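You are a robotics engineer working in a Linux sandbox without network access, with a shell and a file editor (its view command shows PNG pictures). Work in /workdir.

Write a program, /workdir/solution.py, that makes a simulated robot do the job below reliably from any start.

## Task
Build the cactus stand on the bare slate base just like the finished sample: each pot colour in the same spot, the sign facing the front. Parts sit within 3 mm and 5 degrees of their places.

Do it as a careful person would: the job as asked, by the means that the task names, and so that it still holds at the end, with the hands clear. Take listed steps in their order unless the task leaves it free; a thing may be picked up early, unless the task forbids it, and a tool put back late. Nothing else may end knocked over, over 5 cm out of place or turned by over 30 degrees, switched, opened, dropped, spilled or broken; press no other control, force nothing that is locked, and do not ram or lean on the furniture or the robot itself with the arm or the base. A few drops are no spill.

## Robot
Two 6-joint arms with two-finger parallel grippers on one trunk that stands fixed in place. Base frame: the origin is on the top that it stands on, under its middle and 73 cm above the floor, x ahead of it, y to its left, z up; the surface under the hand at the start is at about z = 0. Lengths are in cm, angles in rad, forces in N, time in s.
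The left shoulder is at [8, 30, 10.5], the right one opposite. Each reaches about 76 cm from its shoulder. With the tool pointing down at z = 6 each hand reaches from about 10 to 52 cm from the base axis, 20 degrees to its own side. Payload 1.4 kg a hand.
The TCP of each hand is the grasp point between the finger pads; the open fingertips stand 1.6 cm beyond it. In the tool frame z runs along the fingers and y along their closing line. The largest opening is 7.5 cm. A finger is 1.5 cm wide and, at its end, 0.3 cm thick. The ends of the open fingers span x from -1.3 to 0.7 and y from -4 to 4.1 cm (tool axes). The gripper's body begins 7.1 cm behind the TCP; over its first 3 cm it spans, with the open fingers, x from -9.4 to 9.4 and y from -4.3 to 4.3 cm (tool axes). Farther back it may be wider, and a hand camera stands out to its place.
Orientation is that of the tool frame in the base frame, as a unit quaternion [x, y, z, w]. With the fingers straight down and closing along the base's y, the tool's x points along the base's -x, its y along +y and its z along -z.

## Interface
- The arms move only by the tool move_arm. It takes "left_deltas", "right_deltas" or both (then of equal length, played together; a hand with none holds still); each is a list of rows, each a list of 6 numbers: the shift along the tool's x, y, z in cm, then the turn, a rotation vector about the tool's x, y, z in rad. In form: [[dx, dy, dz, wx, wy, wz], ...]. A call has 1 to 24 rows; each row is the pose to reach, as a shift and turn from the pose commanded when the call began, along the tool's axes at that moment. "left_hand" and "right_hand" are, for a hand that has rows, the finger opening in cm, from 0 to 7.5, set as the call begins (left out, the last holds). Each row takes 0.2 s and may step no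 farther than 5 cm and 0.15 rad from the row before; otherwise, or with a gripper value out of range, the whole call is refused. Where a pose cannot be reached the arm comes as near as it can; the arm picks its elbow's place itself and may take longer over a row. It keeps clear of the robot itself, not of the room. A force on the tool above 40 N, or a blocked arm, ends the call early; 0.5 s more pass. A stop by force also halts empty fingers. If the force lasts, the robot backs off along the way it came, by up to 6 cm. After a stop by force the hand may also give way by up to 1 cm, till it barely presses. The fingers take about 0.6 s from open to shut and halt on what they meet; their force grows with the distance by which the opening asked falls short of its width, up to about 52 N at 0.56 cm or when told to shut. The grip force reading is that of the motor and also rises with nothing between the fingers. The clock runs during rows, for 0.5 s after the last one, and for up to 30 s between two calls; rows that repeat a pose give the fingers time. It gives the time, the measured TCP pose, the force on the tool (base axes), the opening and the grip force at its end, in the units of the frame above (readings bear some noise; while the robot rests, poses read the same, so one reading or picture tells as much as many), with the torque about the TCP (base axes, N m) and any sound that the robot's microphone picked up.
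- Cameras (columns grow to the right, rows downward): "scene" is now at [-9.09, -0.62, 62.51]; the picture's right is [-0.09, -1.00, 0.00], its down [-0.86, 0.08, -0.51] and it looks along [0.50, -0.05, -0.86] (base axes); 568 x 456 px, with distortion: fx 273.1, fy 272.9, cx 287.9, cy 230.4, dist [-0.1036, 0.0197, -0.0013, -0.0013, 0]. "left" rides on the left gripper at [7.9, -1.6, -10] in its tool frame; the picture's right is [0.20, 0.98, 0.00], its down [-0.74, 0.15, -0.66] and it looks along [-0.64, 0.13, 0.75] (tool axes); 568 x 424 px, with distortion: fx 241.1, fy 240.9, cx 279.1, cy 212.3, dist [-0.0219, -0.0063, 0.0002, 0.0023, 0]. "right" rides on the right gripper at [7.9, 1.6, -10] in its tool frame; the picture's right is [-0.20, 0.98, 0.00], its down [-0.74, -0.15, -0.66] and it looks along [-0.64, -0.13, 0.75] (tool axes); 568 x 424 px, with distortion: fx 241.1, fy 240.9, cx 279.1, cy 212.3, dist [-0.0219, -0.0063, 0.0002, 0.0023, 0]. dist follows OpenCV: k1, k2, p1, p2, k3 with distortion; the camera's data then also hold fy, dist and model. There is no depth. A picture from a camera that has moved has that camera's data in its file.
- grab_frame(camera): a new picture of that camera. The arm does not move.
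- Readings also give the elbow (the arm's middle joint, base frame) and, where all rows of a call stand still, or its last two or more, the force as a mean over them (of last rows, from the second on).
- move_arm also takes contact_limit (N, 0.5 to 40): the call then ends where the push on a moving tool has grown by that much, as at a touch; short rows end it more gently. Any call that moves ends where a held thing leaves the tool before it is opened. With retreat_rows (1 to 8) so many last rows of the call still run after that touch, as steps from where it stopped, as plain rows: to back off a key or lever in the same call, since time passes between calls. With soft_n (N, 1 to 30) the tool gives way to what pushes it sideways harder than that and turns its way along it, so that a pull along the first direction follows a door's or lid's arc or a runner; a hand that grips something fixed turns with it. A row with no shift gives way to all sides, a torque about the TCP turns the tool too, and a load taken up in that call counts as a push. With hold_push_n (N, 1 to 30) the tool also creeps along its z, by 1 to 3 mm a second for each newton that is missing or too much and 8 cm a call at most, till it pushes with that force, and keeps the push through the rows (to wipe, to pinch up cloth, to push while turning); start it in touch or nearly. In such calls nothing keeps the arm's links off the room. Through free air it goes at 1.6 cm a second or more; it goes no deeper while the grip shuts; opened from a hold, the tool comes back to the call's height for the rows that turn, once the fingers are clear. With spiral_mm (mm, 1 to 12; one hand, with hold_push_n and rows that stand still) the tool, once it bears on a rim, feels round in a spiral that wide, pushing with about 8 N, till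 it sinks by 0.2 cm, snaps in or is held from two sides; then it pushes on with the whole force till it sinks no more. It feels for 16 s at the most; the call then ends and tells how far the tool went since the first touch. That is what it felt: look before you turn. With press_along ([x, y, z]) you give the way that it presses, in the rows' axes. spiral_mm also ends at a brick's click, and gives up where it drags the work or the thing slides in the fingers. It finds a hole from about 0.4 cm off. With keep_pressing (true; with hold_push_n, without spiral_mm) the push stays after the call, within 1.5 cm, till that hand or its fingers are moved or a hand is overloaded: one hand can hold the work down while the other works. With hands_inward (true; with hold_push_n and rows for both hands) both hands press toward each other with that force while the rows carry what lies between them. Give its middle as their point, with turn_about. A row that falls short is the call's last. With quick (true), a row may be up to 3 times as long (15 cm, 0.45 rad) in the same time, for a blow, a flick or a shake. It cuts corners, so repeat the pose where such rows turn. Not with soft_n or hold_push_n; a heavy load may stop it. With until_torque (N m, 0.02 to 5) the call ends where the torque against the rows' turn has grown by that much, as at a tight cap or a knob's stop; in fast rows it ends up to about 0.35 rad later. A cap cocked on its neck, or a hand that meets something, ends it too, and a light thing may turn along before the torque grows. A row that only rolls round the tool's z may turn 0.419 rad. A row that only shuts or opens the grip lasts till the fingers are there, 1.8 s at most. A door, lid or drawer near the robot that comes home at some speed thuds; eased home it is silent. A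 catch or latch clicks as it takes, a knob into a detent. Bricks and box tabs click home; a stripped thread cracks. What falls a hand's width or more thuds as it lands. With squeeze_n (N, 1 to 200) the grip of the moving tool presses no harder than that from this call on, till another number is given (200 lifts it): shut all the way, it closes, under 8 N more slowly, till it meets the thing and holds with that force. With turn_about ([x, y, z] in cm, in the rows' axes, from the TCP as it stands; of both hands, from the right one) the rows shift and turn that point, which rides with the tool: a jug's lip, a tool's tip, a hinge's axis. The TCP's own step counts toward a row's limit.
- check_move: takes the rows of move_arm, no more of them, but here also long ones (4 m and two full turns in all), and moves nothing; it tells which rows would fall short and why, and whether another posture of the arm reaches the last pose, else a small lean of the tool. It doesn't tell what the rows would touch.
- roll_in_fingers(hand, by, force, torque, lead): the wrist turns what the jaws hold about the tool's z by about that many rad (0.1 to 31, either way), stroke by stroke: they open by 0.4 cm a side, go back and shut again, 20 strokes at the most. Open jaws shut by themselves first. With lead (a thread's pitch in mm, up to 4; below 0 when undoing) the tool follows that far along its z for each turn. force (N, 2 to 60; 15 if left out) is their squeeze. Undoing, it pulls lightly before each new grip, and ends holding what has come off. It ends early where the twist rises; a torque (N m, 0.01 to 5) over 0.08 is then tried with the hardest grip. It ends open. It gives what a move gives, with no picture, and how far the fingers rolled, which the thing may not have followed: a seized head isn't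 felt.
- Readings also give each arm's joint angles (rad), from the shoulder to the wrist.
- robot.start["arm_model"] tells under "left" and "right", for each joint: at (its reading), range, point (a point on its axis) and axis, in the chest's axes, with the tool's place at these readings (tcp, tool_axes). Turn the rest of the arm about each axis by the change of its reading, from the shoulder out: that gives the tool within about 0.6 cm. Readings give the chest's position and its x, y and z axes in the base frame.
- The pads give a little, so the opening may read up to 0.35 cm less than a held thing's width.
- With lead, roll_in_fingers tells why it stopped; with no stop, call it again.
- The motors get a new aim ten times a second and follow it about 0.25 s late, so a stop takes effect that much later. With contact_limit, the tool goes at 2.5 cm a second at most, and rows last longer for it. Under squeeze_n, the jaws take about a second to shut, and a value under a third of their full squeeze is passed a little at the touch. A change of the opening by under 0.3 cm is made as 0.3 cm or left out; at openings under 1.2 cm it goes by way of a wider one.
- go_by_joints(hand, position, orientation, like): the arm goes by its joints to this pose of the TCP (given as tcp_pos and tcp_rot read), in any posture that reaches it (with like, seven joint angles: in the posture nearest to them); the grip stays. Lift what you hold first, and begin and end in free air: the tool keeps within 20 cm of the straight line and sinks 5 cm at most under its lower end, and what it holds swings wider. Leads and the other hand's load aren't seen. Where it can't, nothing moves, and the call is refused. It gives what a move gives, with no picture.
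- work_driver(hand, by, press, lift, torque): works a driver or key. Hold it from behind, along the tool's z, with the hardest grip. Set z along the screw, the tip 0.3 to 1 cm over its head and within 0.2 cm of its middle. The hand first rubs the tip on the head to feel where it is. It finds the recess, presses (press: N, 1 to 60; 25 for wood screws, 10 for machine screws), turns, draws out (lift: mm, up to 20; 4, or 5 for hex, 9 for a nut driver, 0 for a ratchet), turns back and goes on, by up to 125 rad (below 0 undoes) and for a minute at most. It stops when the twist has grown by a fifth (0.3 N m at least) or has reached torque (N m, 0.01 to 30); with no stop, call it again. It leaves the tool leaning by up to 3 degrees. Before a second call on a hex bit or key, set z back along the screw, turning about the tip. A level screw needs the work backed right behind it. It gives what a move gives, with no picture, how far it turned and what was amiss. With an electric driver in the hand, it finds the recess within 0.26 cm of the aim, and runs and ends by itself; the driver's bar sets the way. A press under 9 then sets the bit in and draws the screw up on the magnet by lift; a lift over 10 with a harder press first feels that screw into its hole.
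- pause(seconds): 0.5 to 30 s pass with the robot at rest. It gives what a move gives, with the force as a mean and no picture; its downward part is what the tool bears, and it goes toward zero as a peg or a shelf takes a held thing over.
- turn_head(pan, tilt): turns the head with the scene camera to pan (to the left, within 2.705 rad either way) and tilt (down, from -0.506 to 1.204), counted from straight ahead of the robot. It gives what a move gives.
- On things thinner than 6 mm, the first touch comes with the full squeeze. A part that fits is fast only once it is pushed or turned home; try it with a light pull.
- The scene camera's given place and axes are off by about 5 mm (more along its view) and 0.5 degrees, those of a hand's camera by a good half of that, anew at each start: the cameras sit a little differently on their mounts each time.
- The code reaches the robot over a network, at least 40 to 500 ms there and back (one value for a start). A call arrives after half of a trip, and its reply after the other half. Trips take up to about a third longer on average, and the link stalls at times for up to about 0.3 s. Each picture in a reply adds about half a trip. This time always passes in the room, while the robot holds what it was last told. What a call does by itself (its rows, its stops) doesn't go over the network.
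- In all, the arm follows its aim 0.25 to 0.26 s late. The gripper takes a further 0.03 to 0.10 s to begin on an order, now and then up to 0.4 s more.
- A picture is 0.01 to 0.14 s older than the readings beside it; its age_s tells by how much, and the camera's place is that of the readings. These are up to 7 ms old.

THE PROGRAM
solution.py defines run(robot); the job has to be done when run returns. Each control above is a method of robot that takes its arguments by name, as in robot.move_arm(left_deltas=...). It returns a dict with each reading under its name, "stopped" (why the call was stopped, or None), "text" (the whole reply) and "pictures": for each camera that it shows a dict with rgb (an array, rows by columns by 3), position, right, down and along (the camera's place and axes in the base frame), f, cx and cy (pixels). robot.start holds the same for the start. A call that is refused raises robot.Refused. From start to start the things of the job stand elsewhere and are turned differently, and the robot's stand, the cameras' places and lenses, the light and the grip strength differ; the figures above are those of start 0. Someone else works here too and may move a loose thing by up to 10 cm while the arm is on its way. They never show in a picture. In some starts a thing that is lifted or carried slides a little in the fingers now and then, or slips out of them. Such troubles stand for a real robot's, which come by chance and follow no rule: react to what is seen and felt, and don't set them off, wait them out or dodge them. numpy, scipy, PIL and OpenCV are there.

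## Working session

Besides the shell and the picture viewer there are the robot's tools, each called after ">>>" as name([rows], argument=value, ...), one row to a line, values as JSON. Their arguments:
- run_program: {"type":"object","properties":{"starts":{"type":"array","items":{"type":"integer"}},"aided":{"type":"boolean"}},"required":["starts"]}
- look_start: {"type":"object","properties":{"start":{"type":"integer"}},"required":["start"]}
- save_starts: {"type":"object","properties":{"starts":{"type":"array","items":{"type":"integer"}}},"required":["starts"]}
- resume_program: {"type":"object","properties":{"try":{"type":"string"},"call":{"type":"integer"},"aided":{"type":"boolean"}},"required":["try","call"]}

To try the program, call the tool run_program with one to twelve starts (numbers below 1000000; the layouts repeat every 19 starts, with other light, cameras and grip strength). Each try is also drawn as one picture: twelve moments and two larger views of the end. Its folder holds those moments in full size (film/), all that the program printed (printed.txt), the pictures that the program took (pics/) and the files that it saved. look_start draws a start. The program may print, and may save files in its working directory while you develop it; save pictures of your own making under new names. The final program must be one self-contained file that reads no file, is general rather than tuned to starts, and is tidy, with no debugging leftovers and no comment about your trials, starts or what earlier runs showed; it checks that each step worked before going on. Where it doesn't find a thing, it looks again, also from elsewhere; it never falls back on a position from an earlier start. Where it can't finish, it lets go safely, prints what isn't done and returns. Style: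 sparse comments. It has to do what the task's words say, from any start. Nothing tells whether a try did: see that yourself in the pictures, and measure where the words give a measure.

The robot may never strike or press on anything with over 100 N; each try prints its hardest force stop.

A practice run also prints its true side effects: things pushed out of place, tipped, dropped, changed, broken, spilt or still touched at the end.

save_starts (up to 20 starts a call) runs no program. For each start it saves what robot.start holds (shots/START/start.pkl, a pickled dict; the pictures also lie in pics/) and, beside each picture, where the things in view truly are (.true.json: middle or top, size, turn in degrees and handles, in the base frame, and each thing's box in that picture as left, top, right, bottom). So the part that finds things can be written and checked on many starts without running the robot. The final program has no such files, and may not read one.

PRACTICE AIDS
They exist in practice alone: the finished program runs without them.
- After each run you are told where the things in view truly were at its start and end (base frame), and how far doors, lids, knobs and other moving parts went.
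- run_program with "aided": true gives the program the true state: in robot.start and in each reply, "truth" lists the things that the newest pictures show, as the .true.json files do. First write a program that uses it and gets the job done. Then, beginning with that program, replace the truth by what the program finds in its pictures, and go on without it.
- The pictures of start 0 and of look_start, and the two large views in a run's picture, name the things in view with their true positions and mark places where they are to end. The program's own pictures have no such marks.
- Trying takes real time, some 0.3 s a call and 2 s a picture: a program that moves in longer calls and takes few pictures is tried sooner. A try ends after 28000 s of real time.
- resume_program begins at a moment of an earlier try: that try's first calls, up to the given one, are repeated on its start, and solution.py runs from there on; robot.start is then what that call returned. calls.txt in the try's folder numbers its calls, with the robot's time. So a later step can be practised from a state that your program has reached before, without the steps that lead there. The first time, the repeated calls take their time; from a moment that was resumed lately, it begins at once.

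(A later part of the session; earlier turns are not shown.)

```bash
cd /workdir && cat src/d_arm.py src/i_survey.py; cat z_run.py; cat fin.py
```

```text
# ---------------------------------------------------------------- an arm

JOINTS = [0, 1, 3, 4, 5, 6]
FRICTION = np.array([0.007, 0.017, 0.015, 0.011, 0.012, 0.011])
SCATTER = np.array([0.0025, 0.003, 0.004, 0.003, 0.0025, 0.0025])
STIFFNESS = np.array([8000, 8000, 8000, 1000, 1000, 1000])
PLAY = np.array([0.18, 0.05, 0.02, 0.02, 0.1, 0.065]) * DEG
# What the motors don't read: joint offsets, sag under gravity, the tool's seat and the foot's seat.
USUAL = np.r_[np.zeros(6), np.array([0, 0.2, -0.15, 1.6, 2.8, -1]) * DEG, 0.24, 0, -0.1, np.zeros(9)]
UNUSUAL = np.r_[np.array([1, 1, 1, 3, 3, 3, 0.01, 0.5, 0.5, 1.5, 1.5, 1]) * DEG, [0.08] * 3, [0.4 * DEG] * 3,
                0.6, 0.6, 0.08, 0.002, 0.002, 0.015]


class Trouble(Exception):
    pass


class Blocked(Trouble):
    """The hand can't be brought there that way."""


class Arm:
    def __init__(self, robot, name):
        self.robot, self.name, self.side = robot, name, 1 if name == "right" else -1
        start = robot.start
        model = start["arm_model"][name]
        chest = pose(start["chest position"], frame(*start["chest axes"]))
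        self.zero, self.limits = np.array(model["at"])[JOINTS], np.array(model["range"])[JOINTS]
        self.points = apply(chest, np.array(model["point"])[JOINTS])
        self.axes = unit(np.array(model["axis"])[JOINTS]) @ chest[:3, :3].T
        self.home = chest @ pose(model["tcp"], frame(*model["tool_axes"]))
        self.errors, self.friction, self.play = USUAL.copy(), FRICTION.copy(), np.zeros(6)
        self.read(start)
        self.mount = inv(self.told) @ View(start["pictures"][name]).told
        self.aim, self.aim_known = self.motor.copy(), False
        self.lens = View(start["pictures"][name])
        self.lens.rgb = None
        self.load = self.taken = None

    def read(self, reply):
        get = {key[len(self.name) + 1:]: value for key, value in reply.items() if key.startswith(self.name)}
        self.told = pose(get["tcp_pos"], Rotation.from_quat(get["tcp_rot"]).as_matrix())
        self.width = get["gripper_width"]
        self.force = np.array(get["contact_force"], float)  #DEBUG
        q = np.array(get["joint angles"])[JOINTS]
        T, J = self.jacobian(q)
        w = np.array([0.05, 0.05, 0.05, 1, 1, 1])
        J, e = J * w[:, None], self.miss(T, self.told) * w
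        self.motor = q + np.linalg.solve(J.T @ J + np.eye(6), J.T @ e)
        self.torque = np.array(get["wrist_torque"])  #DEBUG

    @property
    def q(self):
        """The joints' angles, which trail the motors' by their play."""
        return self.motor - PLAY * self.play

    # kinematics

    def chain(self, q):
        R, p = np.eye(3), np.zeros(3)
        axes, points = np.empty((6, 3)), np.empty((6, 3))
        for i in range(6):
            axes[i], points[i] = R @ self.axes[i], R @ self.points[i] + p
            R = R @ rot(self.axes[i] * (q[i] - self.zero[i]))
            p = points[i] - R @ self.points[i]
        return pose(p, R) @ self.home, axes, points

    def jacobian(self, q):
        T, axes, points = self.chain(q)
        return T, np.vstack([np.cross(axes, T[:3, 3] - points).T, axes.T])

    @staticmethod
    def miss(T, goal):
        return np.r_[goal[:3, 3] - T[:3, 3], rotvec(goal[:3, :3] @ T[:3, :3].T)]

    def tool_at(self, q, errors=None):
        """Where the tool truly is at these joint angles."""
        errors = self.errors if errors is None else errors
        T, axes, points = self.chain(q)
        lever = np.zeros(6)
        for mass, at, last in ((0.5, points[2], 2), (0.5, points[3], 3), (1.0, T[:3, 3] - 10 * T[:3, 2], 6)):
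            d = at - points[:last]
            lever[:last] += mass * (d[:, 0] * axes[:last, 1] - d[:, 1] * axes[:last, 0]) / 30
        T = self.chain(q + errors[:6] + errors[6:12] * lever)[0]
        return pose(errors[18:21], rot(errors[21:])) @ nudge(T, errors[12:18])

    @property
    def tool(self):
        return self.tool_at(self.q)

    def solve(self, goal, q=None, margin=0.035):
        """Joint angles that put the tool at goal, and by how much (cm) they miss it."""
        if q is None:
            away = goal[:3, 3] - 14 * goal[:3, 2] - self.points[0]
            turn = np.arctan2(away[1], away[0])
            roll = wrap(turn - np.arctan2(-goal[0, 1], goal[1, 1]))
            q = np.array([self.side * turn, 0.1, 1.7, 1.1, 1.57, self.side * roll])
        low, high = self.limits[:, 0] + margin, self.limits[:, 1] - margin
        q, w = np.clip(q, low, high), np.array([1, 1, 1, 8, 8, 8])
        for _ in range(25):
            J, e = self.jacobian(q)[1] * w[:, None], self.miss(self.tool_at(q), goal) * w
            step = np.linalg.solve(J.T @ J + 0.2 * np.eye(6), J.T @ e)
            J = J * ~((q <= low) & (step < 0) | (q >= high) & (step > 0))
            step = np.linalg.solve(J.T @ J + 0.2 * np.eye(6), J.T @ e)
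            q = np.clip(q + step * min(1, 0.4 / (np.abs(step).max() + 1e-9)), low, high)
            if np.abs(step).max() < 3e-4:
                break
        return q, np.linalg.norm(e)

    # motion

    def jump(self, q):
        T = self.chain(q)[0]
        self.read(self.robot.go_by_joints(hand=self.name, position=T[:3, 3].tolist(),
                                          orientation=Rotation.from_matrix(T[:3, :3]).as_quat().tolist(),
                                          like=np.insert(q, 2, 0.0).tolist()))
        self.aim, self.aim_known = q.copy(), True

    def send(self, aims, opening=None, check=False, **options):
        """Gives the motors these aims, a row each."""
        if not self.aim_known:
            with contextlib.suppress(self.robot.Refused):
                self.jump(self.motor)
        rows = [self.aim]
        for q in aims:
            step = gap(self.chain(rows[-1])[0], self.chain(q)[0])
            parts = 1 + int(max(np.linalg.norm(step[:3]) / 4.3, np.linalg.norm(step[3:]) / 0.125))
            rows += list(np.linspace(rows[-1], q, parts + 1)[1:])
        if opening is not None:
            options[self.name + "_hand"] = float(opening)
        for k in range(1, len(rows), 24):
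            part, origin, motor = rows[k:k + 24], self.chain(self.aim)[0], self.motor
            deltas = {self.name + "_deltas": [gap(origin, self.chain(q)[0]).tolist() for q in part]}
            if check and "would fall short" in self.robot.check_move(**deltas)["text"]:
                note("SHORT", self, text=self.robot.last["text"][:200], first=part[0], last=part[-1])  #DEBUG
                raise Blocked(f"the {self.name} arm would fall short")
            reply = self.robot.move_arm(**deltas, **options)
            self.read(reply)
            for q in part[:-1] + [None]:
                moved = self.motor if q is None else np.clip(motor, q - self.friction, q + self.friction)
                self.play, motor = np.clip(self.play + (moved - motor) / PLAY, -1, 1), moved
            self.aim = part[-1].copy()
            if reply["stopped"] or "out of reach" in reply["text"] or np.abs(self.aim - self.motor).max() > 0.25:
                note("STOP", self, text=str(reply["stopped"]) + str([l for l in reply["text"].split("\n") if "reach" in l]), lag=self.aim - self.motor)  #DEBUG
                self.aim, self.aim_known = self.motor.copy(), False
                raise Trouble(f"the {self.name} arm stopped: {reply['stopped'] or 'it fell short'}")

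    def follow(self, path, opening=None):
        """Takes the joints along a path, leading each by its play and friction."""
        at, motor, aims = self.q, self.motor, []
        for q in path:
            way = np.sign(q - at) * (np.abs(q - at) > 0.0015)
            at, motor = np.where(way, q, at), np.where(way, q + way * PLAY, motor)
            aims.append(np.clip(motor + way * self.friction, self.limits[:, 0] + 0.008, self.limits[:, 1] - 0.008))
        self.send(aims, opening, check=True)

    def line(self, goal, start=None, q=None, pace=1.5):
        """Joint path that takes the tool straight to goal and eases in; None if it is out of reach."""
        start, q = self.tool if start is None else start, self.q if q is None else q
        d = gap(start, goal)
        n = 2 + int(max(np.linalg.norm(d[:3]), np.linalg.norm(d[3:]) * 20) / pace)
        path = []
        for s in 1 - (1 - np.arange(1, n + 1) / n) ** 1.5:
            q, off = self.solve(nudge(start, s * d), q)
            if off > 0.25:
                return None
            path.append(q)
        return path

    def glide(self, goal, pace=1.5, opening=None):
        path = self.line(goal, pace=pace)
        if path is None:
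            raise Blocked(f"the {self.name} hand can't reach there")
        self.follow(path, opening)

    def error(self, goal, where):
        """The shift and turn that would bring the tool to goal, at the pose where and along its axes."""
        return gap(where, goal @ inv(self.tool) @ where)

    def correct(self, error, where, tolerance):
        """One small step, by those joints that do more good than their jerks do harm."""
        _, axes, points = self.chain(self.q)
        R = where[:3, :3]
        J = np.hstack([np.cross(axes, where[:3, 3] - points) @ R, axes @ R]).T / tolerance[:, None]
        e, noise = error / tolerance, (J ** 2).sum(0) * SCATTER ** 2
        best = (np.inf, None)
        for used in itertools.product((False, True), repeat=6):
            used, step = np.array(used), np.zeros(6)
            if used.any():
                A = J[:, used]
                step[used] = np.linalg.solve(A.T @ A + 2500 * np.eye(used.sum()), A.T @ e)
                free = np.clip(self.q + step, self.limits[:, 0] + 0.02, self.limits[:, 1] - 0.02) - self.q
                step = np.where(used, free, 0)
                best = min(best, (((e - J @ step) ** 2).sum() + noise[used].sum(), step), key=lambda b: b[0])
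        self.step(best[1])

    def step(self, step):
        way, before = np.sign(step), self.motor
        idle = np.clip(0.6 * (self.aim - self.motor), -self.friction / 2, self.friction / 2)
        step = step + PLAY * (way - self.play) * np.abs(way)
        self.send([before + np.where(way, step + way * self.friction, idle)])
        lag = (self.aim - self.motor) * way
        learn = np.where((self.motor - before) * way > 0.0015, 0.15, 0.5) * np.abs(way)
        self.friction = np.clip(self.friction + learn * (lag - self.friction), 0.6 * FRICTION, 1.6 * FRICTION)
        STEPS.append((self.name, step, self.motor - before, self.aim - before, idle))  #DEBUG

    def settle(self, goal, where, tolerance, steps=8):
        """Brings the tool to goal within tolerance (cm and degrees, at the pose where)."""
        tolerance = np.array(tolerance, float) * [1, 1, 1, DEG, DEG, DEG]
        for k in range(steps + 1):
            error = self.error(goal, where)
            size = np.abs(error / tolerance).max()
            if size < 1 + 0.08 * k or k == steps:
                note("settle", self, k=k, e=error * [1, 1, 1, 57, 57, 57])  #DEBUG
                return size
            self.correct(error, where, tolerance)

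    def levers(self, point):
        """How far a point that rides with the tool rises for a radian of each joint."""
        _, axes, points = self.chain(self.q)
        return np.cross(axes, point - points)[:, 2]

    def bearing(self, point, force):
        """What the motors' aims must add to press that point straight down with a force."""
        levers = self.levers(point)
        return -levers * force / STIFFNESS - np.sign(levers[1]) * self.friction * np.eye(6)[1]

    def grip(self, opening, **options):
        self.send([self.motor] * (3 if opening else 8), opening, **options)

    def picture(self):
        view = View(self.robot.grab_frame(camera=self.name)["pictures"][self.name])
        view.T = self.tool @ self.mount
        return view

    def fingers(self):
        return Body(gripper_shape(self.side, round(self.width, 2)), inv(self.mount), rides=True)

    def as_body(self):
        """The hand and forearm where they are now, as something to keep clear of and to see past."""
        T = self.tool
        S = copy.copy(gripper_shape(self.side, round(self.width, 2)))
        balls = arm_points(self, self.q, self.width, None)
        balls = balls[(balls[:, 3] > 1) | (np.arange(len(balls)) % 7 == 0)]
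        P = apply(inv(T), balls[:, :3])
        S.blocks = np.c_[P, P, np.maximum(balls[:, 3], 1.0) + 2.5]
        S.radius = np.linalg.norm(P - S.centre, axis=1).max() + 6.5
        return Body(S, T)


# ---------------------------------------------------------------- finding the parts and reading the sample

POT_PLACES = [("pot", level, side) for level in (2, 1, 0) for side in (1, -1)]
PLACES = [("panel", 1), ("panel", -1), ("board", 0), ("board", 1), ("board", 2)] + POT_PLACES + [("sign",)]


def describe(place):
    what, *at = place
    level = [("low", "middle", "top")[at[0]]] if what in ("board", "pot") else []
    side = ["left" if at[-1] > 0 else "right"] if what in ("panel", "pot") else []
    return " ".join(level + side + [what])


def pocket(stand, place):
    _, level, side = place
    return stand @ pose((SLOT_X + STEP_X[level], side * POCKET_Y, BASE_TOP + STEP_Z[level] + BOARD_TOP - POCKET))


def apart(A, B):
    return np.linalg.norm(A[:2, 3] - B[:2, 3])


class Survey(Bench):
    def __init__(self, robot):
        super().__init__(robot)
        self.count, self.wanted, self.empty, self.racked = 0, {}, [], []

    def add(self, name, shape, T):
        if shape in (PANEL, BOARD, POT):
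            self.count += 1
            name = f"{name} {self.count}"
        body = self.things[name] = Body(shape, T, name=name)
        return body

    def due(self, what):
        return [place for place in PLACES if place[0] == what and place not in self.built]

    def overviews(self):
        """Pictures of the table from more and more places."""
        for arm in self.arms:
            self.park(arm)
        for pan, tilt in ((-0.15, 0.95), (-0.45, 0.85), (0.2, 1.05)):
            self.robot.turn_head(pan=pan, tilt=tilt)
            yield View(self.robot.grab_frame(camera="scene")["pictures"]["scene"]), []
        behind_shoulders = [arm.points[0, :2] + (8, -7 * arm.side) for arm in (self.right, self.left)]
        for spot in [behind_shoulders[0], (24, -22), (42, -26), (20, 4), (36, 6), (52, -6), behind_shoulders[1]]:
            arm = self.look_over([Body(POT, flat_pose(*spot, 0))], (25, 31), [], (-5, 8, 20))
            if arm:
                yield arm.picture(), [arm.fingers()]

    @staticmethod
    def covered(view, shape, T, bodies):
        """Whether most of a pot or board is hidden, or out of the picture."""
        P = apply(T, [POT_TOP * EZ] if shape is POT else [(0, y, BOARD_TOP) for y in (-4, 0, 4)])
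        return np.mean(~view.inside(view.project(P), 8) | hidden(view, apply(inv(view.T), P), bodies)) > 0.5

    def chart_fixtures(self, chart):
        if "rack" not in self.things:
            for _, T in chart.find(rack_pattern(), 40, 0.62)[:1]:
                self.furniture += [Body(NEIGHBOURS, T), Body(POSTER, nudge(T, [7.7, 13.8, 0, 0, 0.48, 0]))]
                self.racked = [self.add("panels", PAIR, T), self.add("rack", RACK, T), *self.furniture[-2:]]
        if "holder" not in self.things:
            for _, T in chart.find(holder_pattern(), 40, 0.62)[:1]:
                self.add("holder", HOLDER, T)
                self.add("sign", SIGN, shifted(T, HOLDER_FLOOR * EZ))

    def chart_base(self, chart):
        panels, levels = ([place[1] for place in self.built if place[0] == what] for what in ("panel", "board"))
        for _, T in chart.find(stand_pattern(panels, levels), 60, 0.45 if self.built else 0.68):
            if "base" not in self.things:
                self.add("base", BASE, T)
            elif apart(T, self.base.T) > 13 or "sample" in self.things and apart(T, self.things["sample"].T) < 6:
                continue
            elif apart(T, self.base.T) > 1.5 or abs(yaw_of(inv(T) @ self.base.T)) > 6 * DEG:
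                shift = T @ inv(self.base.T)
                for b in [self.base, *self.built.values()]:
                    b.T = shift @ b.T
            else:
                return
            if not self.built:
                search(chart.view, [self.base], (), spread([0.3, 0.3, 0.01], [0.01, 0.01, 2]), False, 0.6, 0)
            return

    def chart_loose(self, view, hiders, name, shape, found, count):
        """Takes the best finds as the loose parts of a kind; what was known of one that hasn't moved is kept."""
        def misses(T):
            return sum(s is shape and apart(T, E) < 1.5 for s, E in self.empty)

        from_head, hiders = not hiders, hiders or [arm.as_body() for arm in self.arms]
        old = self.loose(shape)
        screens = hiders + [b for b in self.things.values() if b not in old]
        kept = [b for b in old if b.tint is not None or
                not b.missed and (b.T[2, 3] > 2 or self.covered(view, shape, b.T, screens))]
        for b in old:
            if b not in kept:
                del self.things[b.name]
            elif from_head and not self.covered(view, shape, b.T, screens) and all(apart(b.T, T) > 2 for _, T in found):
                b.tint = None
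        for _, T in sorted(found, key=lambda f: 0.3 * misses(f[1]) - f[0]):
            if len(kept) < count and not self.covered(view, shape, T, hiders + list(self.things.values())) \
                    and distance(np.r_[T[:3, 3], 0.8][None], self.obstacles()) > 0 and misses(T) < 2:
                same = [b for b in old if b not in kept and not b.missed and apart(b.T, T) < 1.5 and
                        (shape is POT or abs(np.sin(yaw_of(inv(T) @ b.T))) < 0.15)]
                kept.append(same[0] if same else self.add(name, shape, T))
                self.things[kept[-1].name] = kept[-1]

    def chart_sample(self, chart):
        known = [b for b in self.things.values() if b.shape in (BASE, RACK, HOLDER)]
        for _, T in chart.find(stand_pattern((1, -1), (0, 1, 2)), 60, 0.58):
            if distance(np.c_[apply(T, circle(0, 0, 0.5, 4, 8)), np.ones(8)], known) > 0:
                if "sample" not in self.things or apart(T, self.things["sample"].T) > 2:
                    self.add("sample", SAMPLE, T)
                return

    def count_due(self, shape):
        """How many loose parts of a shape there should be."""
        held = sum(bool(arm.load) and arm.load.shape is shape for arm in self.arms)
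        return len(self.due("pot" if shape is POT else "board")) - held

    def missing(self, needs):
        short = {name: len(self.loose(S)) < self.count_due(S) for name, S in (("boards", BOARD), ("pots", POT))}
        return [name for name in needs if short.get(name, name not in self.things)]

    def survey(self, *needs):
        """Looks over the table until the needed things are found."""
        for view, hiders in self.overviews():
            chart, boards, pots = Chart(view), self.count_due(BOARD), self.count_due(POT)
            self.chart_fixtures(chart)
            self.chart_base(chart)
            self.chart_sample(chart)
            self.chart_loose(view, hiders, "board", BOARD, chart.find(board_pattern(), 90, 0.56), boards)
            self.chart_loose(view, hiders, "pot", POT, chart.find_pots(0.45), pots and pots + 2)
            note("survey", None, view, [b for b in self.things.values()], things=[(b.name, *b.T[:2, 3].round(1).tolist(), round(yaw_of(b.T) / DEG)) for b in self.things.values()])  #DEBUG
            if not self.missing(needs):
                return
        raise Trouble(f"the {' and the '.join(self.missing(needs))} can't be found")

    def find(self, *needs):
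        if self.missing(needs):
            self.survey(*needs)

    def base_stayed(self):
        view, seen = next(self.overviews())[0], Body(BASE, self.base.T.copy())
        score = search(view, [seen], (), spread([0.3, 0.3, 0.01], [0.01, 0.01, 2]), False, 0.6, 0)
        note("stayed", None, view, [seen], score=score, d=gap(self.base.T, seen.T) * [1, 1, 1, 57, 57, 57])  #DEBUG
        return score > 0.45 and np.linalg.norm(gap(self.base.T, seen.T) * [1, 1, 1, 8, 8, 8]) < 0.6

    def face(self, stand, skip=0):
        """Puts a hand's camera before a stand, and gives that arm."""
        found = []
        for arm, turn, lean, span in itertools.product(self.calibrated, (0, 15, -15, 30, -30), (30, 22, 38), (26, 31)):
            axes = tool_axes(yaw_of(stand) + turn * DEG, lean * DEG)
            q, off = arm.solve(looking_at(arm, apply(stand, 7.5 * EZ), axes, span, 22 * DEG), margin=0.08)
            if off < 1 and clearance(arm, q, self.obstacles(), 7.5, floor=4) > 3:
                found.append((abs(turn) / 15 + abs(lean - 30) / 8 + span / 4 + abs(q[0]), arm, q))
        if not found:
            raise Trouble("no hand can look at the stand from the front")
        _, arm, q = sorted(found, key=lambda f: f[0])[min(3 * skip, len(found) - 1)]
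        self.travel(arm, q, 2.5, 7.5)
        return arm

    def read_sample(self):
        """Notes which colour of pot stands in each place."""
        for attempt in range(4):
            sample = self.things["sample"]
            arm = self.face(sample.T, attempt)
            view, before = arm.picture(), sample.T
            score = search(view, [sample], [arm.fingers()], spread([1, 1, 0.3], [0.7, 0.7, 3.5]), False, 0.8, 8, 32)
            pots = [Body(POT, pocket(sample.T, place), name="pot") for place in POT_PLACES]
            tints = np.array([pot_tint(view, pot) for pot in pots])
            note("sample", arm, view, [sample] + pots, score=score, d=gap(before, sample.T), tints=tints)  #DEBUG
            if score > 0.6 and pdist(tints).min() > 2:
                self.wanted = dict(zip(POT_PLACES, tints))
                return
            sample.T = before
            self.survey("sample")
        raise Trouble("the sample can't be read")

    def inspect_pots(self):
        """Looks closely at what may be pots, for their colours, until there are enough."""
        tried = []
        for _ in range(12):
            known = [b for b in self.loose(POT) if b.tint is not None]
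            pending = [b for b in self.loose(POT) if b.tint is None]
            if len(known) >= self.count_due(POT):
                for b in pending:
                    del self.things[b.name]
                return
            if not pending:
                self.survey("pots")
                continue
            group = [b for b in pending[:6 - len(known)] if apart(b.T, pending[0].T) < 11] or pending[:1]
            arm = self.look_over(group, (20, 25), tried)
            if arm:
                self.inspect(arm, pending)
            if pending[0].tint is None:
                self.empty.append((POT, self.things.pop(pending[0].name).T))
        raise Trouble("not all pots can be found")

    def inspect(self, arm, pots):
        view = arm.picture()
        for pot in pots:
            before, others = pot.T, [arm.fingers()] + [b for b in self.things.values() if b is not pot]
            eye = inv(pot.in_camera(view))[:3, 3]
            if np.linalg.norm(eye) < 33 and len(outline(view, pot, others, 0.5)["P"]) > 0.85 * len(POT.points(eye)[0]):
                score = search(view, [pot], others, spread([0.6, 0.6, 0.25], [0.1, 0.1, 0.01]), False, 0.85, 4, 20)
                note("inspect " + pot.name, arm, view, [pot], score=score, d=gap(before, pot.T)[:3], tint=pot_tint(view, pot), planted=planted(view, pot))  #DEBUG
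                if score > 0.5 and all(apart(pot.T, b.T) > 1.8 for b in self.loose(POT) if b.tint is not None):
                    pot.tint, pot.missed = pot_tint(view, pot), 0
                else:
                    pot.T = before

    def pot_for(self, place):
        """The loose pot that matches the sample's pot in that place."""
        self.inspect_pots()
        places, pots = self.due("pot"), self.loose(POT)
        rows, columns = linear_sum_assignment(cdist([self.wanted[p] for p in places], [b.tint for b in pots]) ** 2)
        return pots[columns[list(rows).index(places.index(place))]]


def run(robot):
    job = Job(robot)
    try:
        job.prepare()
        job.build()
    except (Trouble, robot.Refused, np.linalg.LinAlgError) as trouble:
        print(f"Giving up: {trouble}")
    job.finish()
import glob,re,sys,py_compile
s=''.join(open(f).read() for f in sorted(glob.glob('/workdir/src/[a-z]_*.py')))+open('/workdir/z_run.py').read()
s=re.sub(r'\n\n#DEBUG>.*?#<DEBUG\n','',s,flags=re.S)
s=''.join(l for l in s.splitlines(True) if '#DEBUG' not in l)
s=re.sub(r'\n\n\n(?=    )','\n\n',s)
out=sys.argv[1] if len(sys.argv)>1 else '/workdir/solution.py'
open(out,'w').write(s); py_compile.compile(out,doraise=True)
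```

```bash
cd /workdir && sed -n 183,215p runs/043_start210/log.txt | cut -c1-260; echo; sed -n 190,215p runs/043_start214/log.txt | cut -c1-260; echo; grep -n "TROUBLE" runs/043*/log.txt | cut -c1-200
```

```text
177 stand r score=0.76 d=[0.03,-0.05,-0.08,-0.22,0.,0.04] sd=[0.03,0.04,0.03] lean=[-0.46,0.27]
178 settle r k=0. e=[0.02,-0.01,0.03,-0.65,-0.28,-0.41]
179 aligned r e=[-0.02,0.01,1.06,1.,-0.03,0.41] f=[2.5,1.9,0.4]
180 tap r e=[-0.08,-0.02,0.6,0.36,0.65,0.17] f=[-1.1,0.3,-0.3]
181 tap r e=[-0.15,-0.15,0.32,-0.12,0.97,0.13] f=[0.4,0.9,2.5]
182 load r score=0.87 loose=5. d=[0.01,0.,-0.,0.25,-0.48,-0.15] n=192. w=2.9
183 stand r score=0.75 d=[-0.06,-0.05,0.03,-0.1,0.06,0.01] sd=[0.03,0.04,0.02] lean=[-0.39,0.32]
184 press r e=[-0.01,-0.01,-0.05,0.26,0.76,0.18] f=[0.7,-0.3,7.2]
185 stand r score=0.76 d=[0.15,0.28,0.04,0.6,0.06,0.1] sd=[0.04,0.05,0.02] lean=[-0.44,0.18]
186 placed board 1 r ok=1. score=0.83 d=[0.01,0.01,-0.01,0.17,-0.67,0.06] n=248.
187 snapshot 327 pot_2_1 
188 plan ('pot', 2, 1) pot 4 l cost=0.83 lean=24. turn=0.
189 STOP l text=None["left hand out of reach, approached as far as the arm can: row 4 (row 4: the arm can't take that pose from this posture; short by 3.2 cm and 0.105 rad)"] lag=[0.01,0.12,0.2,-0.09,0.01,0.]
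190 TROUBLE the left arm stopped: it fell short 
191 snapshot 335 trouble 
192 survey  things=[('rack', 45.4, 7.5, 0), ('holder', 42.4, -7.0, 0), ('sign', 42.4, -7.0, 0), ('base', 28.7, -9.7, -11), ('sample', 56.6, -27.1, 20), ('pot 4', 17.1, -23.8, -68), ('pot 5', 41.8, -20.8, 0), ('pot 6', 21.6, -31.1, 0), ('pot 7', 33.4, -23.5, 0)
193 plan ('pot', 2, 1) pot 4 l cost=2.48 lean=29. turn=0.
194 part pot 4 l score=0.76 d=[0.11,-0.25,0.,0.,-0.,0.] n=127.
195 part pot 4 l score=0.8 d=[0.13,0.,0.13,-0.,0.,0.] n=120.
196 settle l k=3. e=[-0.04,-0.03,0.21,0.03,0.4,-0.23]
197 part pot 4 l score=0.79 d=[0.06,0.23,0.12,-0.,0.,-0.] n=121.
198 settle l k=1. e=[0.02,0.09,-0.1,-0.27,0.58,-0.14]
199 grip l w=1.89 e=[0.01,0.08,-0.1,-0.27,0.58,-0.14] f=[-1.6,4.2,0.]
200 load l score=0.87 loose=5. d=[-0.12,0.03,-0.22,-0.15,0.29,-0.] n=77. w=1.89
201 load l score=0.82 loose=5. d=[-0.04,-0.01,-0.03,-0.21,0.68,0.] n=78. w=1.89
202 stand l score=0.88 d=[-0.24,-0.23,-0.01,-0.46,0.48,-0.5] sd=[0.06,0.04,0.03] lean=[0.02,0.27]
203 aside r score=0.51 all=[0.51] s2=0.82 d=[-0.17,0.,0.09,-0.,0.,-0.] sd=[0.05,0.06,0.05] n=65.
204 snapshot 370 hover 
205 load l score=0.85 loose=5. d=[0.,0.03,0.02,-0.03,0.23,-0.] n=81. w=1.89
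206 stand l score=0.9 d=[-0.03,0.11,-0.08,0.24,-0.01,0.37] sd=[0.05,0.03,0.02] lean=[-0.01,0.24]
207 aside r score=0.53 all=[0.53] s2=0.83 d=[-0.16,0.,0.07,0.01,0.01,-0.] sd=[0.05,0.06,0.05] n=64.
208 settle l k=0. e=[0.19,-0.08,0.13,-0.31,-0.64,0.57]
209 settle l k=3. e=[-0.,-0.03,0.08,0.25,-0.03,-0.65]

184 tap r e=[-0.03,-0.07,0.36,-0.09,1.36,0.07] f=[-3.2,-0.9,-0.2]
185 load r score=0.89 loose=5. d=[-0.03,0.01,-0.02,0.09,-0.27,0.07] n=189. w=2.91
186 stand r score=0.76 d=[-0.05,-0.16,-0.06,-0.31,0.11,-0.08] sd=[0.03,0.04,0.02] lean=[-0.47,-0.21]
187 press r e=[-0.02,0.02,-0.05,0.28,1.41,0.2] f=[2.4,1.2,7.9]
188 stand r score=0.8 d=[0.24,0.21,0.03,0.52,-0.18,0.09] sd=[0.04,0.05,0.03] lean=[-0.54,-0.05]
189 placed board 2 r ok=1. score=0.89 d=[0.,0.04,-0.06,0.41,0.21,0.08] n=228.
190 snapshot 344 pot_2_1 
191 plan ('pot', 2, 1) pot 7 l cost=1.6 lean=24. turn=0.
192 part pot 7 l score=0.78 d=[-0.4,-0.85,-0.07,-0.,-0.,0.] n=125.
193 part pot 7 l score=0.58 d=[0.14,-0.09,0.07,0.,0.,-0.] n=114.
194 settle l k=1. e=[-0.03,-0.06,0.11,-0.18,0.39,0.]
195 part pot 7 l score=0.55 d=[-0.03,0.1,-0.03,-0.,-0.,0.] n=115.
196 STOP l text=None["left hand out of reach, approached as far as the arm can: row 1 (row 1: the arm would meet the robot's body; short by 0.5 cm and 0.017 rad)"] lag=[0.,0.03,-0.,-0.01,-0.01,-0.01]
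197 TROUBLE the left arm stopped: it fell short 
198 snapshot 361 trouble 
199 survey  things=[('rack', 45.0, 7.0, 0), ('holder', 41.7, -7.8, 0), ('sign', 41.7, -7.8, 0), ('base', 30.1, -10.9, 0), ('sample', 48.3, -27.3, -15), ('pot 4', 36.4, -22.1, 0), ('pot 5', 35.2, -28.2, 0), ('pot 6', 30.5, -22.3, 0), ('pot 7', 13.3, -20.1, -121
200 plan ('pot', 2, 1) pot 7 r cost=2.67 lean=8. turn=-15.
201 part pot 7 r score=0.74 d=[0.13,-0.39,0.11,-0.,-0.,0.] n=118.
202 part pot 7 r score=0.8 d=[-0.22,-0.03,-0.01,-0.,-0.,-0.] n=123.
203 settle r k=0. e=[-0.1,-0.07,-0.23,-0.32,0.36,0.08]
204 part pot 7 r score=0.83 d=[-0.01,0.04,0.04,-0.,-0.,0.] n=126.
205 settle r k=3. e=[0.08,0.07,0.04,0.55,-1.71,0.54]
206 grip r w=1.9 e=[0.11,0.08,0.04,0.55,-1.71,0.54] f=[-0.2,0.8,0.1]
207 load r score=0.89 loose=5. d=[0.05,0.04,0.03,0.41,-0.55,0.] n=73. w=1.9
208 load r score=0.86 loose=5. d=[-0.02,0.04,-0.,0.42,0.39,-0.] n=76. w=1.9
209 stand r score=0.81 d=[-0.22,-0.15,-0.02,0.13,0.47,0.3] sd=[0.05,0.05,0.03] lean=[-0.35,0.04]

runs/043_start207/log.txt:174:168 TROUBLE the board 2 isn't where it was 
runs/043_start209/log.txt:183:177 TROUBLE the left arm stopped: it fell short 
runs/043_start209/log.txt:191:185 TROUBLE the left arm stopped: it fell short 
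runs/043_start209/log.txt:225:219 TROUBLE no way to bring a board 
runs/043_start209/log.txt:233:227 TROUBLE the left arm stopped: it fell short 
runs/043_start210/log.txt:196:190 TROUBLE the left arm stopped: it fell short 
runs/043_start210/log.txt:302:296 TROUBLE the pot 9 isn't where it was 
runs/043_start211/log.txt:350:344 TROUBLE the pot 10 isn't where it was 
runs/043_start214/log.txt:203:197 TROUBLE the left arm stopped: it fell short 
runs/043_start217/log.txt:11:10 TROUBLE the left hand's camera doesn't find the base where it was 
```

```bash
cd /workdir && sed -n 100,260p runs/043_start209/log.txt | cut -c1-210
```

```text
94 tap r e=[-0.09,0.01,0.64,-0.78,0.31,-0.3] f=[-1.6,-2.,4.7]
95 tap r e=[-0.14,-0.03,0.29,-1.21,0.88,-0.29] f=[0.8,0.2,3.2]
96 load r score=0.83 loose=0.1 d=[0.01,0.04,0.,0.07,-0.01,-0.27] n=103. w=0.32
97 stand r score=0.85 d=[-0.14,0.02,-0.09,-0.03,0.24,0.23] sd=[0.04,0.03,0.02] lean=[-0.08]
98 aside l score=0.8 all=[1.27,1.27] s2=0.8 d=[0.03,0.,-0.06,-0.,0.15,0.] sd=[0.03,0.02,0.03] n=218.
99 press r e=[0.02,-0.,-0.02,-0.95,0.66,-0.16] f=[-1.2,2.5,5.6]
100 stand r score=0.79 d=[0.23,0.15,0.13,0.09,-0.34,-0.04] sd=[0.06,0.05,0.04] lean=[-0.06,-0.07]
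101 placed panel 12 r ok=1. score=0.73 d=[0.06,-0.02,-0.03,-0.08,-0.01,-0.06] n=284.
102 snapshot 215 board_0 
103 plan ('board', 0) board 1 r cost=5.82 lean=33. turn=0.
104 part board 1 r score=0.83 d=[0.45,-0.36,0.53,1.35,0.05,-1.17] n=183.
105 part board 1 r score=0.97 d=[0.02,0.45,-0.34,-1.09,-0.12,-0.13] n=252.
106 SHORT r text=right hand would fall short: row 3, 4, 5 (row 3: the arm would meet the robot's body; short by 0.6 cm and 0.0 rad; no clear posture reaches the last pose from here; it does with the tool turned
107 BLOCKED 
108 plan ('board', 0) board 1 r cost=6.51 lean=33. turn=0.
109 part board 1 r score=0.97 d=[-0.09,0.08,0.19,-0.31,-0.09,0.14] n=207.
110 part board 1 r score=0.95 d=[0.01,-0.1,-0.17,0.14,-0.04,0.06] n=252.
111 SHORT r text=right hand would fall short: row 2, 3, 4 (row 2: the arm would meet the robot's body; short by 0.4 cm and 0.017 rad; no clear posture reaches the last pose from here; it does with the tool turn
112 BLOCKED 
113 plan ('board', 0) board 3 l cost=0.18 lean=14. turn=0.
114 part board 3 l score=0.96 d=[0.12,-0.19,-0.19,0.25,-0.06,2.66] n=252.
115 part board 3 l score=0.95 d=[-0.09,0.,-0.01,-0.04,-0.33,-0.19] n=265.
116 settle l k=1. e=[-0.01,-0.03,0.08,-0.13,-0.17,-0.14]
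117 part board 3 l score=0.97 d=[-0.04,-0.04,0.01,0.1,-0.09,-0.03] n=252.
118 settle l k=1. e=[0.,-0.01,0.01,-0.1,-0.33,0.]
119 grip l w=2.92 e=[0.,-0.01,0.01,-0.1,-0.33,0.] f=[1.5,-1.8,1.1]
120 load l score=0.96 loose=5. d=[-0.,-0.03,0.06,-0.26,-0.86,-0.11] n=198. w=2.92
121 load l score=0.96 loose=5. d=[-0.,-0.02,-0.03,-0.18,0.2,-0.19] n=214. w=2.92
122 stand l score=0.84 d=[-0.04,-0.02,-0.06,-0.17,0.45,0.27] sd=[0.04,0.04,0.03] lean=[-0.13,-0.22]
123 snapshot 251 hover 
124 load l score=0.92 loose=5. d=[0.01,-0.01,-0.01,-0.07,0.09,-0.14] n=209. w=2.92
125 stand l score=0.85 d=[-0.17,-0.12,-0.02,-0.12,0.06,-0.39] sd=[0.03,0.03,0.01] lean=[-0.08,-0.23]
126 settle l k=0. e=[-0.17,-0.24,0.19,-0.46,0.26,-0.06]
127 settle l k=6. e=[0.04,-0.03,0.05,0.22,-0.32,-0.16]
128 load l score=0.87 loose=5. d=[0.01,-0.,-0.,-0.03,0.18,-0.14] n=213. w=2.92
129 stand l score=0.86 d=[-0.02,-0.01,-0.08,0.08,-0.03,-0.01] sd=[0.03,0.03,0.02] lean=[-0.08,-0.1]
130 settle l k=0. e=[0.02,-0.05,-0.02,0.33,-0.45,-0.21]
131 aligned l e=[-0.01,0.02,1.13,-0.66,0.34,0.21] f=[1.8,-5.3,0.6]
132 tap l e=[-0.08,0.12,0.07,0.57,0.9,0.2] f=[-3.2,5.5,-0.3]
133 load l score=0.87 loose=5. d=[0.01,0.,0.,-0.38,-0.12,-0.14] n=188. w=2.92
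134 stand l score=0.81 d=[-0.05,0.06,-0.13,0.13,0.06,0.06] sd=[0.03,0.03,0.01] lean=[-0.25,0.14]
135 press l e=[0.02,-0.03,-0.03,-0.13,0.48,0.04] f=[2.,-5.4,10.3]
136 stand l score=0.84 d=[0.16,-0.17,0.17,-0.32,-0.17,0.01] sd=[0.03,0.04,0.02] lean=[-0.15,0.22]
137 placed board 3 l ok=1. score=0.87 d=[0.02,-0.02,-0.04,-0.18,-0.41,0.01] n=245.
138 snapshot 271 board_1 
139 plan ('board', 1) board 2 l cost=0.48 lean=20. turn=0.
140 part board 2 l score=0.96 d=[0.06,0.04,-0.08,0.46,-0.06,0.32] n=252.
141 part board 2 l score=0.98 d=[-0.09,-0.03,0.01,0.02,-0.17,-0.13] n=252.
142 settle l k=1. e=[0.01,-0.06,-0.19,0.33,-0.05,0.]
143 part board 2 l score=0.99 d=[0.03,0.01,-0.02,0.07,-0.04,0.2] n=250.
144 settle l k=1. e=[-0.03,-0.02,0.03,-0.04,-0.14,0.14]
145 grip l w=2.92 e=[-0.03,-0.02,0.03,-0.04,-0.14,0.14] f=[1.3,-2.2,2.7]
146 load l score=0.96 loose=5. d=[-0.02,0.04,0.06,0.03,-0.69,-0.23] n=199. w=2.92
147 load l score=0.88 loose=5. d=[0.01,-0.1,-0.1,-0.47,0.5,-0.41] n=222. w=2.92
148 stand l score=0.85 d=[-0.12,0.2,-0.01,0.25,0.17,-0.19] sd=[0.03,0.04,0.02] lean=[-0.09,0.28]
149 snapshot 289 hover 
150 load l score=0.89 loose=5. d=[0.01,0.01,0.01,-0.03,0.32,-0.37] n=222. w=2.92
151 stand l score=0.86 d=[0.03,-0.09,-0.01,-0.07,-0.11,0.19] sd=[0.03,0.03,0.02] lean=[-0.11,0.33]
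152 settle l k=0. e=[0.19,-0.21,0.21,-0.5,-0.03,0.21]
153 settle l k=5. e=[0.06,-0.04,0.1,-0.06,0.32,0.29]
154 load l score=0.86 loose=5. d=[0.01,0.01,0.01,0.04,0.24,-0.32] n=222. w=2.92
155 stand l score=0.86 d=[-0.05,-0.05,0.01,-0.04,0.1,-0.08] sd=[0.03,0.03,0.02] lean=[-0.27,0.32]
156 settle l k=0. e=[0.03,-0.09,0.1,-0.15,0.5,0.17]
157 settle l k=3. e=[0.05,-0.02,0.07,-0.,0.44,0.21]
158 load l score=0.87 loose=5. d=[0.01,-0.,-0.,-0.01,0.29,-0.33] n=222. w=2.92
159 stand l score=0.86 d=[0.08,-0.01,-0.,-0.02,-0.14,0.03] sd=[0.03,0.03,0.02] lean=[-0.25,0.33]
160 settle l k=0. e=[0.11,-0.03,0.07,-0.02,0.25,0.24]
161 settle l k=4. e=[0.03,0.02,0.03,0.08,0.46,0.24]
162 aligned l e=[-0.02,-0.04,1.07,-0.39,-0.59,-0.25] f=[0.1,0.7,-0.2]
163 tap l e=[-0.06,0.06,-0.02,0.92,-0.03,-0.24] f=[-2.6,3.7,0.]
164 load l score=0.92 loose=5. d=[0.,0.01,0.01,-0.61,0.25,-0.34] n=204. w=2.92
165 stand l score=0.78 d=[-0.1,0.11,-0.17,0.22,0.19,-0.05] sd=[0.03,0.03,0.01] lean=[0.56,0.66]
166 press l e=[-0.02,-0.05,-0.04,-0.07,-0.08,-0.19] f=[1.3,-2.4,8.7]
167 stand l score=0.77 d=[0.08,-0.22,0.19,-0.36,-0.23,-0.11] sd=[0.04,0.04,0.02] lean=[-0.08,0.54]
168 placed board 2 l ok=1. score=0.87 d=[-0.,0.01,0.,0.07,-0.22,0.02] n=244.
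169 snapshot 316 board_2 
170 part board 1 r score=0.97 d=[-0.01,-0.15,-0.06,0.11,0.16,-0.3] n=299.
171 relay board 1 l cost=3.71 opening=4.6 z=[-0.,-0.14,-0.99] to=[18.,3.]
172 part board 1 l score=0.92 d=[-0.16,-0.2,0.16,-1.18,0.3,0.57] n=221.
173 part board 1 l score=0.93 d=[0.33,-0.08,0.01,-0.18,0.01,-0.45] n=226.
174 settle l k=0. e=[0.12,0.18,-0.06,0.83,-0.15,-0.09]
175 part board 1 l score=0.92 d=[0.06,0.11,-0.01,0.29,0.01,-0.02] n=229.
176 STOP l text=None["left hand out of reach, approached as far as the arm can: row 1 (row 1: the arm would meet the robot's body; short by 0.5 cm and 0.017 rad)"] lag=[0.,-0.,0.02,-0.02,0.02,0.]
177 TROUBLE the left arm stopped: it fell short 
178 snapshot 343 trouble 
179 survey  things=[('rack', 45.0, 7.6, 0), ('holder', 41.6, -7.0, -1), ('sign', 41.6, -7.0, -1), ('base', 25.5, -10.3, 2), ('sample', 54.8, -27.5, -26), ('pot 4', 35.6, -26.9, 0), ('pot 5', 37.3, -18.0, 0), ('
180 part board 1 r score=0.96 d=[-0.17,0.26,-0.19,0.72,-0.35,-0.56] n=297.
181 relay board 1 l cost=6.65 opening=4.6 z=[-0.,-0.14,-0.99] to=[18.,3.]
182 part board 1 l score=0.65 d=[-0.22,-0.25,0.07,0.04,-0.08,0.65] n=221.
183 part board 1 l score=0.95 d=[0.2,-0.12,0.08,-0.67,0.32,-0.14] n=226.
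184 STOP l text=None["left hand out of reach, approached as far as the arm can: row 1 (row 1: the arm would meet the robot's body; short by 0.8 cm and 0.035 rad)"] lag=[0.,0.03,0.01,-0.01,0.01,0.01]
185 TROUBLE the left arm stopped: it fell short 
186 snapshot 370 trouble 
187 survey  things=[('rack', 45.0, 7.6, 0), ('holder', 41.6, -7.0, -1), ('sign', 41.6, -7.0, -1), ('base', 25.5, -10.3, 2), ('sample', 54.8, -27.5, -26), ('pot 4', 35.6, -26.9, 0), ('pot 5', 37.3, -18.0, 0), ('
188 part board 1 r score=0.96 d=[0.11,0.32,-0.12,0.63,-0.31,-0.3] n=298.
189 relay board 1 l cost=9.75 opening=4.6 z=[-0.,-0.14,-0.99] to=[18.,3.]
190 part board 1 l score=0.65 d=[-0.3,-0.19,0.06,-0.01,-0.08,0.46] n=226.
191 part board 1 l score=0.94 d=[0.25,-0.09,0.12,-0.71,0.34,-0.09] n=228.
192 SHORT l text=left hand would fall short: row 2, 3, 4 (row 2: the arm would meet the robot's body; short by 0.3 cm and 0.0 rad; no clear posture reaches the last pose from here; it does with the tool turned 
193 BLOCKED 
194 relay board 1 r cost=10.22 opening=4.6 z=[0.,0.54,-0.84] to=[18.,3.]
195 part board 1 r score=0.93 d=[0.25,0.12,-0.22,-0.31,0.13,0.27] n=207.
196 part board 1 r score=0.98 d=[-0.07,-0.19,0.18,-0.73,-0.22,-0.35] n=251.
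197 SHORT r text=right hand would fall short: row 2, 3 (row 2: the arm would meet the robot's body; short by 0.8 cm and 0.0 rad; no clear posture reaches the last pose from here; it does with the tool turned by
198 BLOCKED 
199 relay board 1 r cost=12.56 opening=4.6 z=[0.,0.54,-0.84] to=[18.,3.]
200 part board 1 r score=0.97 d=[0.,0.09,0.13,-0.28,0.01,0.09] n=202.
201 part board 1 r score=0.97 d=[-0.11,-0.12,-0.13,0.18,-0.05,0.11] n=252.
202 SHORT r text=right hand would fall short: row 3, 4 (row 3: the arm would meet the robot's body; short by 0.7 cm and 0.017 rad; no clear posture reaches the last pose from here; it does with the tool turned 
203 BLOCKED 
204 relay board 1 l cost=12.97 opening=4.6 z=[-0.,-0.14,-0.99] to=[18.,3.]
205 part board 1 l score=0.67 d=[-0.21,-0.03,-0.09,-0.19,-0.12,-0.04] n=227.
206 part board 1 l score=0.96 d=[0.12,-0.09,0.07,-0.78,0.23,0.18] n=227.
207 SHORT l text=left hand would fall short: row 2, 3, 4 (row 2: the arm would meet the robot's body; short by 0.4 cm and 0.017 rad; no clear posture reaches the last pose from here; it does with the tool turne
208 BLOCKED 
209 relay board 1 l cost=14.65 opening=4.6 z=[0.,0.,-1.] to=[18.,3.]
210 part board 1 l score=0.85 d=[0.17,0.12,0.25,-0.08,0.01,-0.12] n=179.
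211 part board 1 l score=0.92 d=[0.03,-0.02,-0.21,-0.41,0.07,-0.1] n=181.
212 SHORT l text=left hand would fall short: row 3, 4, 5 (row 3: the arm would meet the robot's body; short by 0.6 cm and 0.0 rad; no clear posture reaches the last pose from here; it does with the tool turned 
213 BLOCKED 
214 relay board 1 r cost=17.14 opening=4.6 z=[0.,0.54,-0.84] to=[18.,3.]
215 part board 1 r score=0.94 d=[0.24,-0.11,-0.04,-1.68,-0.13,-0.25] n=208.
216 part board 1 r score=0.97 d=[-0.02,0.12,-0.,0.34,0.21,0.05] n=252.
217 SHORT r text=right hand would fall short: row 3, 4 (row 3: the arm would meet the robot's body; short by 0.9 cm and 0.017 rad; no clear posture reaches the last pose from here; it does with the tool turned 
218 BLOCKED 
219 TROUBLE no way to bring a board 
220 snapshot 448 trouble 
221 survey  things=[('rack', 45.0, 7.6, 0), ('holder', 41.6, -7.0, -1), ('sign', 41.6, -7.0, -1), ('base', 25.5, -10.3, 2), ('sample', 54.8, -27.5, -26), ('pot 4', 35.6, -26.9, 0), ('pot 5', 37.3, -18.0, 0), ('
222 part board 1 r score=0.96 d=[-0.18,-0.22,-0.09,0.03,0.4,0.05] n=298.
223 relay board 1 l cost=16.59 opening=4.6 z=[0.,0.,-1.] to=[18.,3.]
224 part board 1 l score=0.72 d=[-0.1,-0.18,0.04,-0.5,-0.21,0.04] n=236.
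225 part board 1 l score=0.69 d=[-0.04,0.01,-0.01,0.31,-0.08,0.12] n=183.
226 STOP l text=None["left hand out of reach, approached as far as the arm can: row 1 (row 1: the arm would meet the robot's body; short by 0.8 cm and 0.017 rad)"] lag=[-0.,0.03,0.,0.,-0.,-0.]
227 TROUBLE the left arm stopped: it fell short 
228 snapshot 474 trouble 
229 survey  things=[('rack', 45.0, 7.6, 0), ('holder', 41.6, -7.0, -1), ('sign', 41.6, -7.0, -1), ('base', 25.5, -10.3, 2), ('sample', 54.8, -27.5, -26), ('pot 4', 35.6, -26.9, 0), ('pot 5', 37.3, -18.0, 0), ('
230 part board 1 r score=0.96 d=[0.2,0.16,-0.05,0.08,0.12,-0.15] n=298.
231 relay board 1 l cost=18.53 opening=4.6 z=[-0.,-0.14,-0.99] to=[18.,3.]
232 part board 1 l score=0.71 d=[-0.26,-0.22,0.1,-0.85,-0.18,0.36] n=283.
233 part board 1 l score=0.96 d=[0.14,-0.05,0.1,-0.06,0.27,-0.15] n=233.
234 settle l k=0. e=[-0.17,-0.02,0.07,0.32,-0.01,0.06]
235 part board 1 l score=0.72 d=[0.01,0.01,-0.01,0.53,-0.31,-0.23] n=282.
236 settle l k=3. e=[-0.11,-0.14,-0.05,0.54,-0.25,-0.01]
237 grip l w=2.92 e=[-0.11,-0.14,-0.04,0.54,-0.24,-0.01] f=[0.,-0.6,0.]
238 load l score=0.87 loose=5. d=[-0.01,-0.07,-0.13,0.3,-0.35,-0.43] n=174. w=2.92
239 load l score=0.69 loose=5. d=[-0.01,0.01,0.05,-0.28,-0.03,-0.4] n=171. w=2.92
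240 settle l k=2. e=[-0.03,-0.09,0.02,0.14,-0.08,-0.34]
241 plan ('board', 2) board 1 r cost=0. lean=14. turn=0.
242 part board 1 r score=0.89 d=[0.11,0.4,-0.02,0.48,0.07,0.51] n=252.
243 part board 1 r score=0.88 d=[-0.11,-0.1,0.04,-0.03,0.12,0.03] n=252.
244 settle r k=0. e=[-0.07,0.1,0.1,0.04,0.11,-0.05]
245 part board 1 r score=0.82 d=[-0.07,-0.05,0.05,-0.27,0.01,0.04] n=252.
246 settle r k=1. e=[-0.12,0.02,-0.01,-0.21,0.11,0.05]
247 grip r w=2.92 e=[-0.12,0.02,-0.01,-0.21,0.11,0.05] f=[-1.8,-0.3,0.]
248 load r score=0.97 loose=5. d=[-0.01,0.02,-0.,-0.07,-0.13,-0.01] n=201. w=2.92
249 load r score=0.9 loose=5. d=[-0.03,-0.05,0.04,-0.5,-0.22,-0.04] n=185. w=2.92
250 stand r score=0.81 d=[0.16,0.26,0.05,0.29,-0.33,0.12] sd=[0.05,0.05,0.03] lean=[-0.14,0.34]
251 snapshot 547 hover 
252 load r score=0.92 loose=5. d=[-0.02,0.01,-0.01,0.,-0.1,-0.13] n=192. w=2.92
253 stand r score=0.81 d=[-0.05,-0.06,-0.05,0.02,0.06,0.16] sd=[0.03,0.04,0.03] lean=[-0.44,0.28]
254 settle r k=0. e=[0.03,-0.11,0.18,0.19,-0.42,0.05]
```

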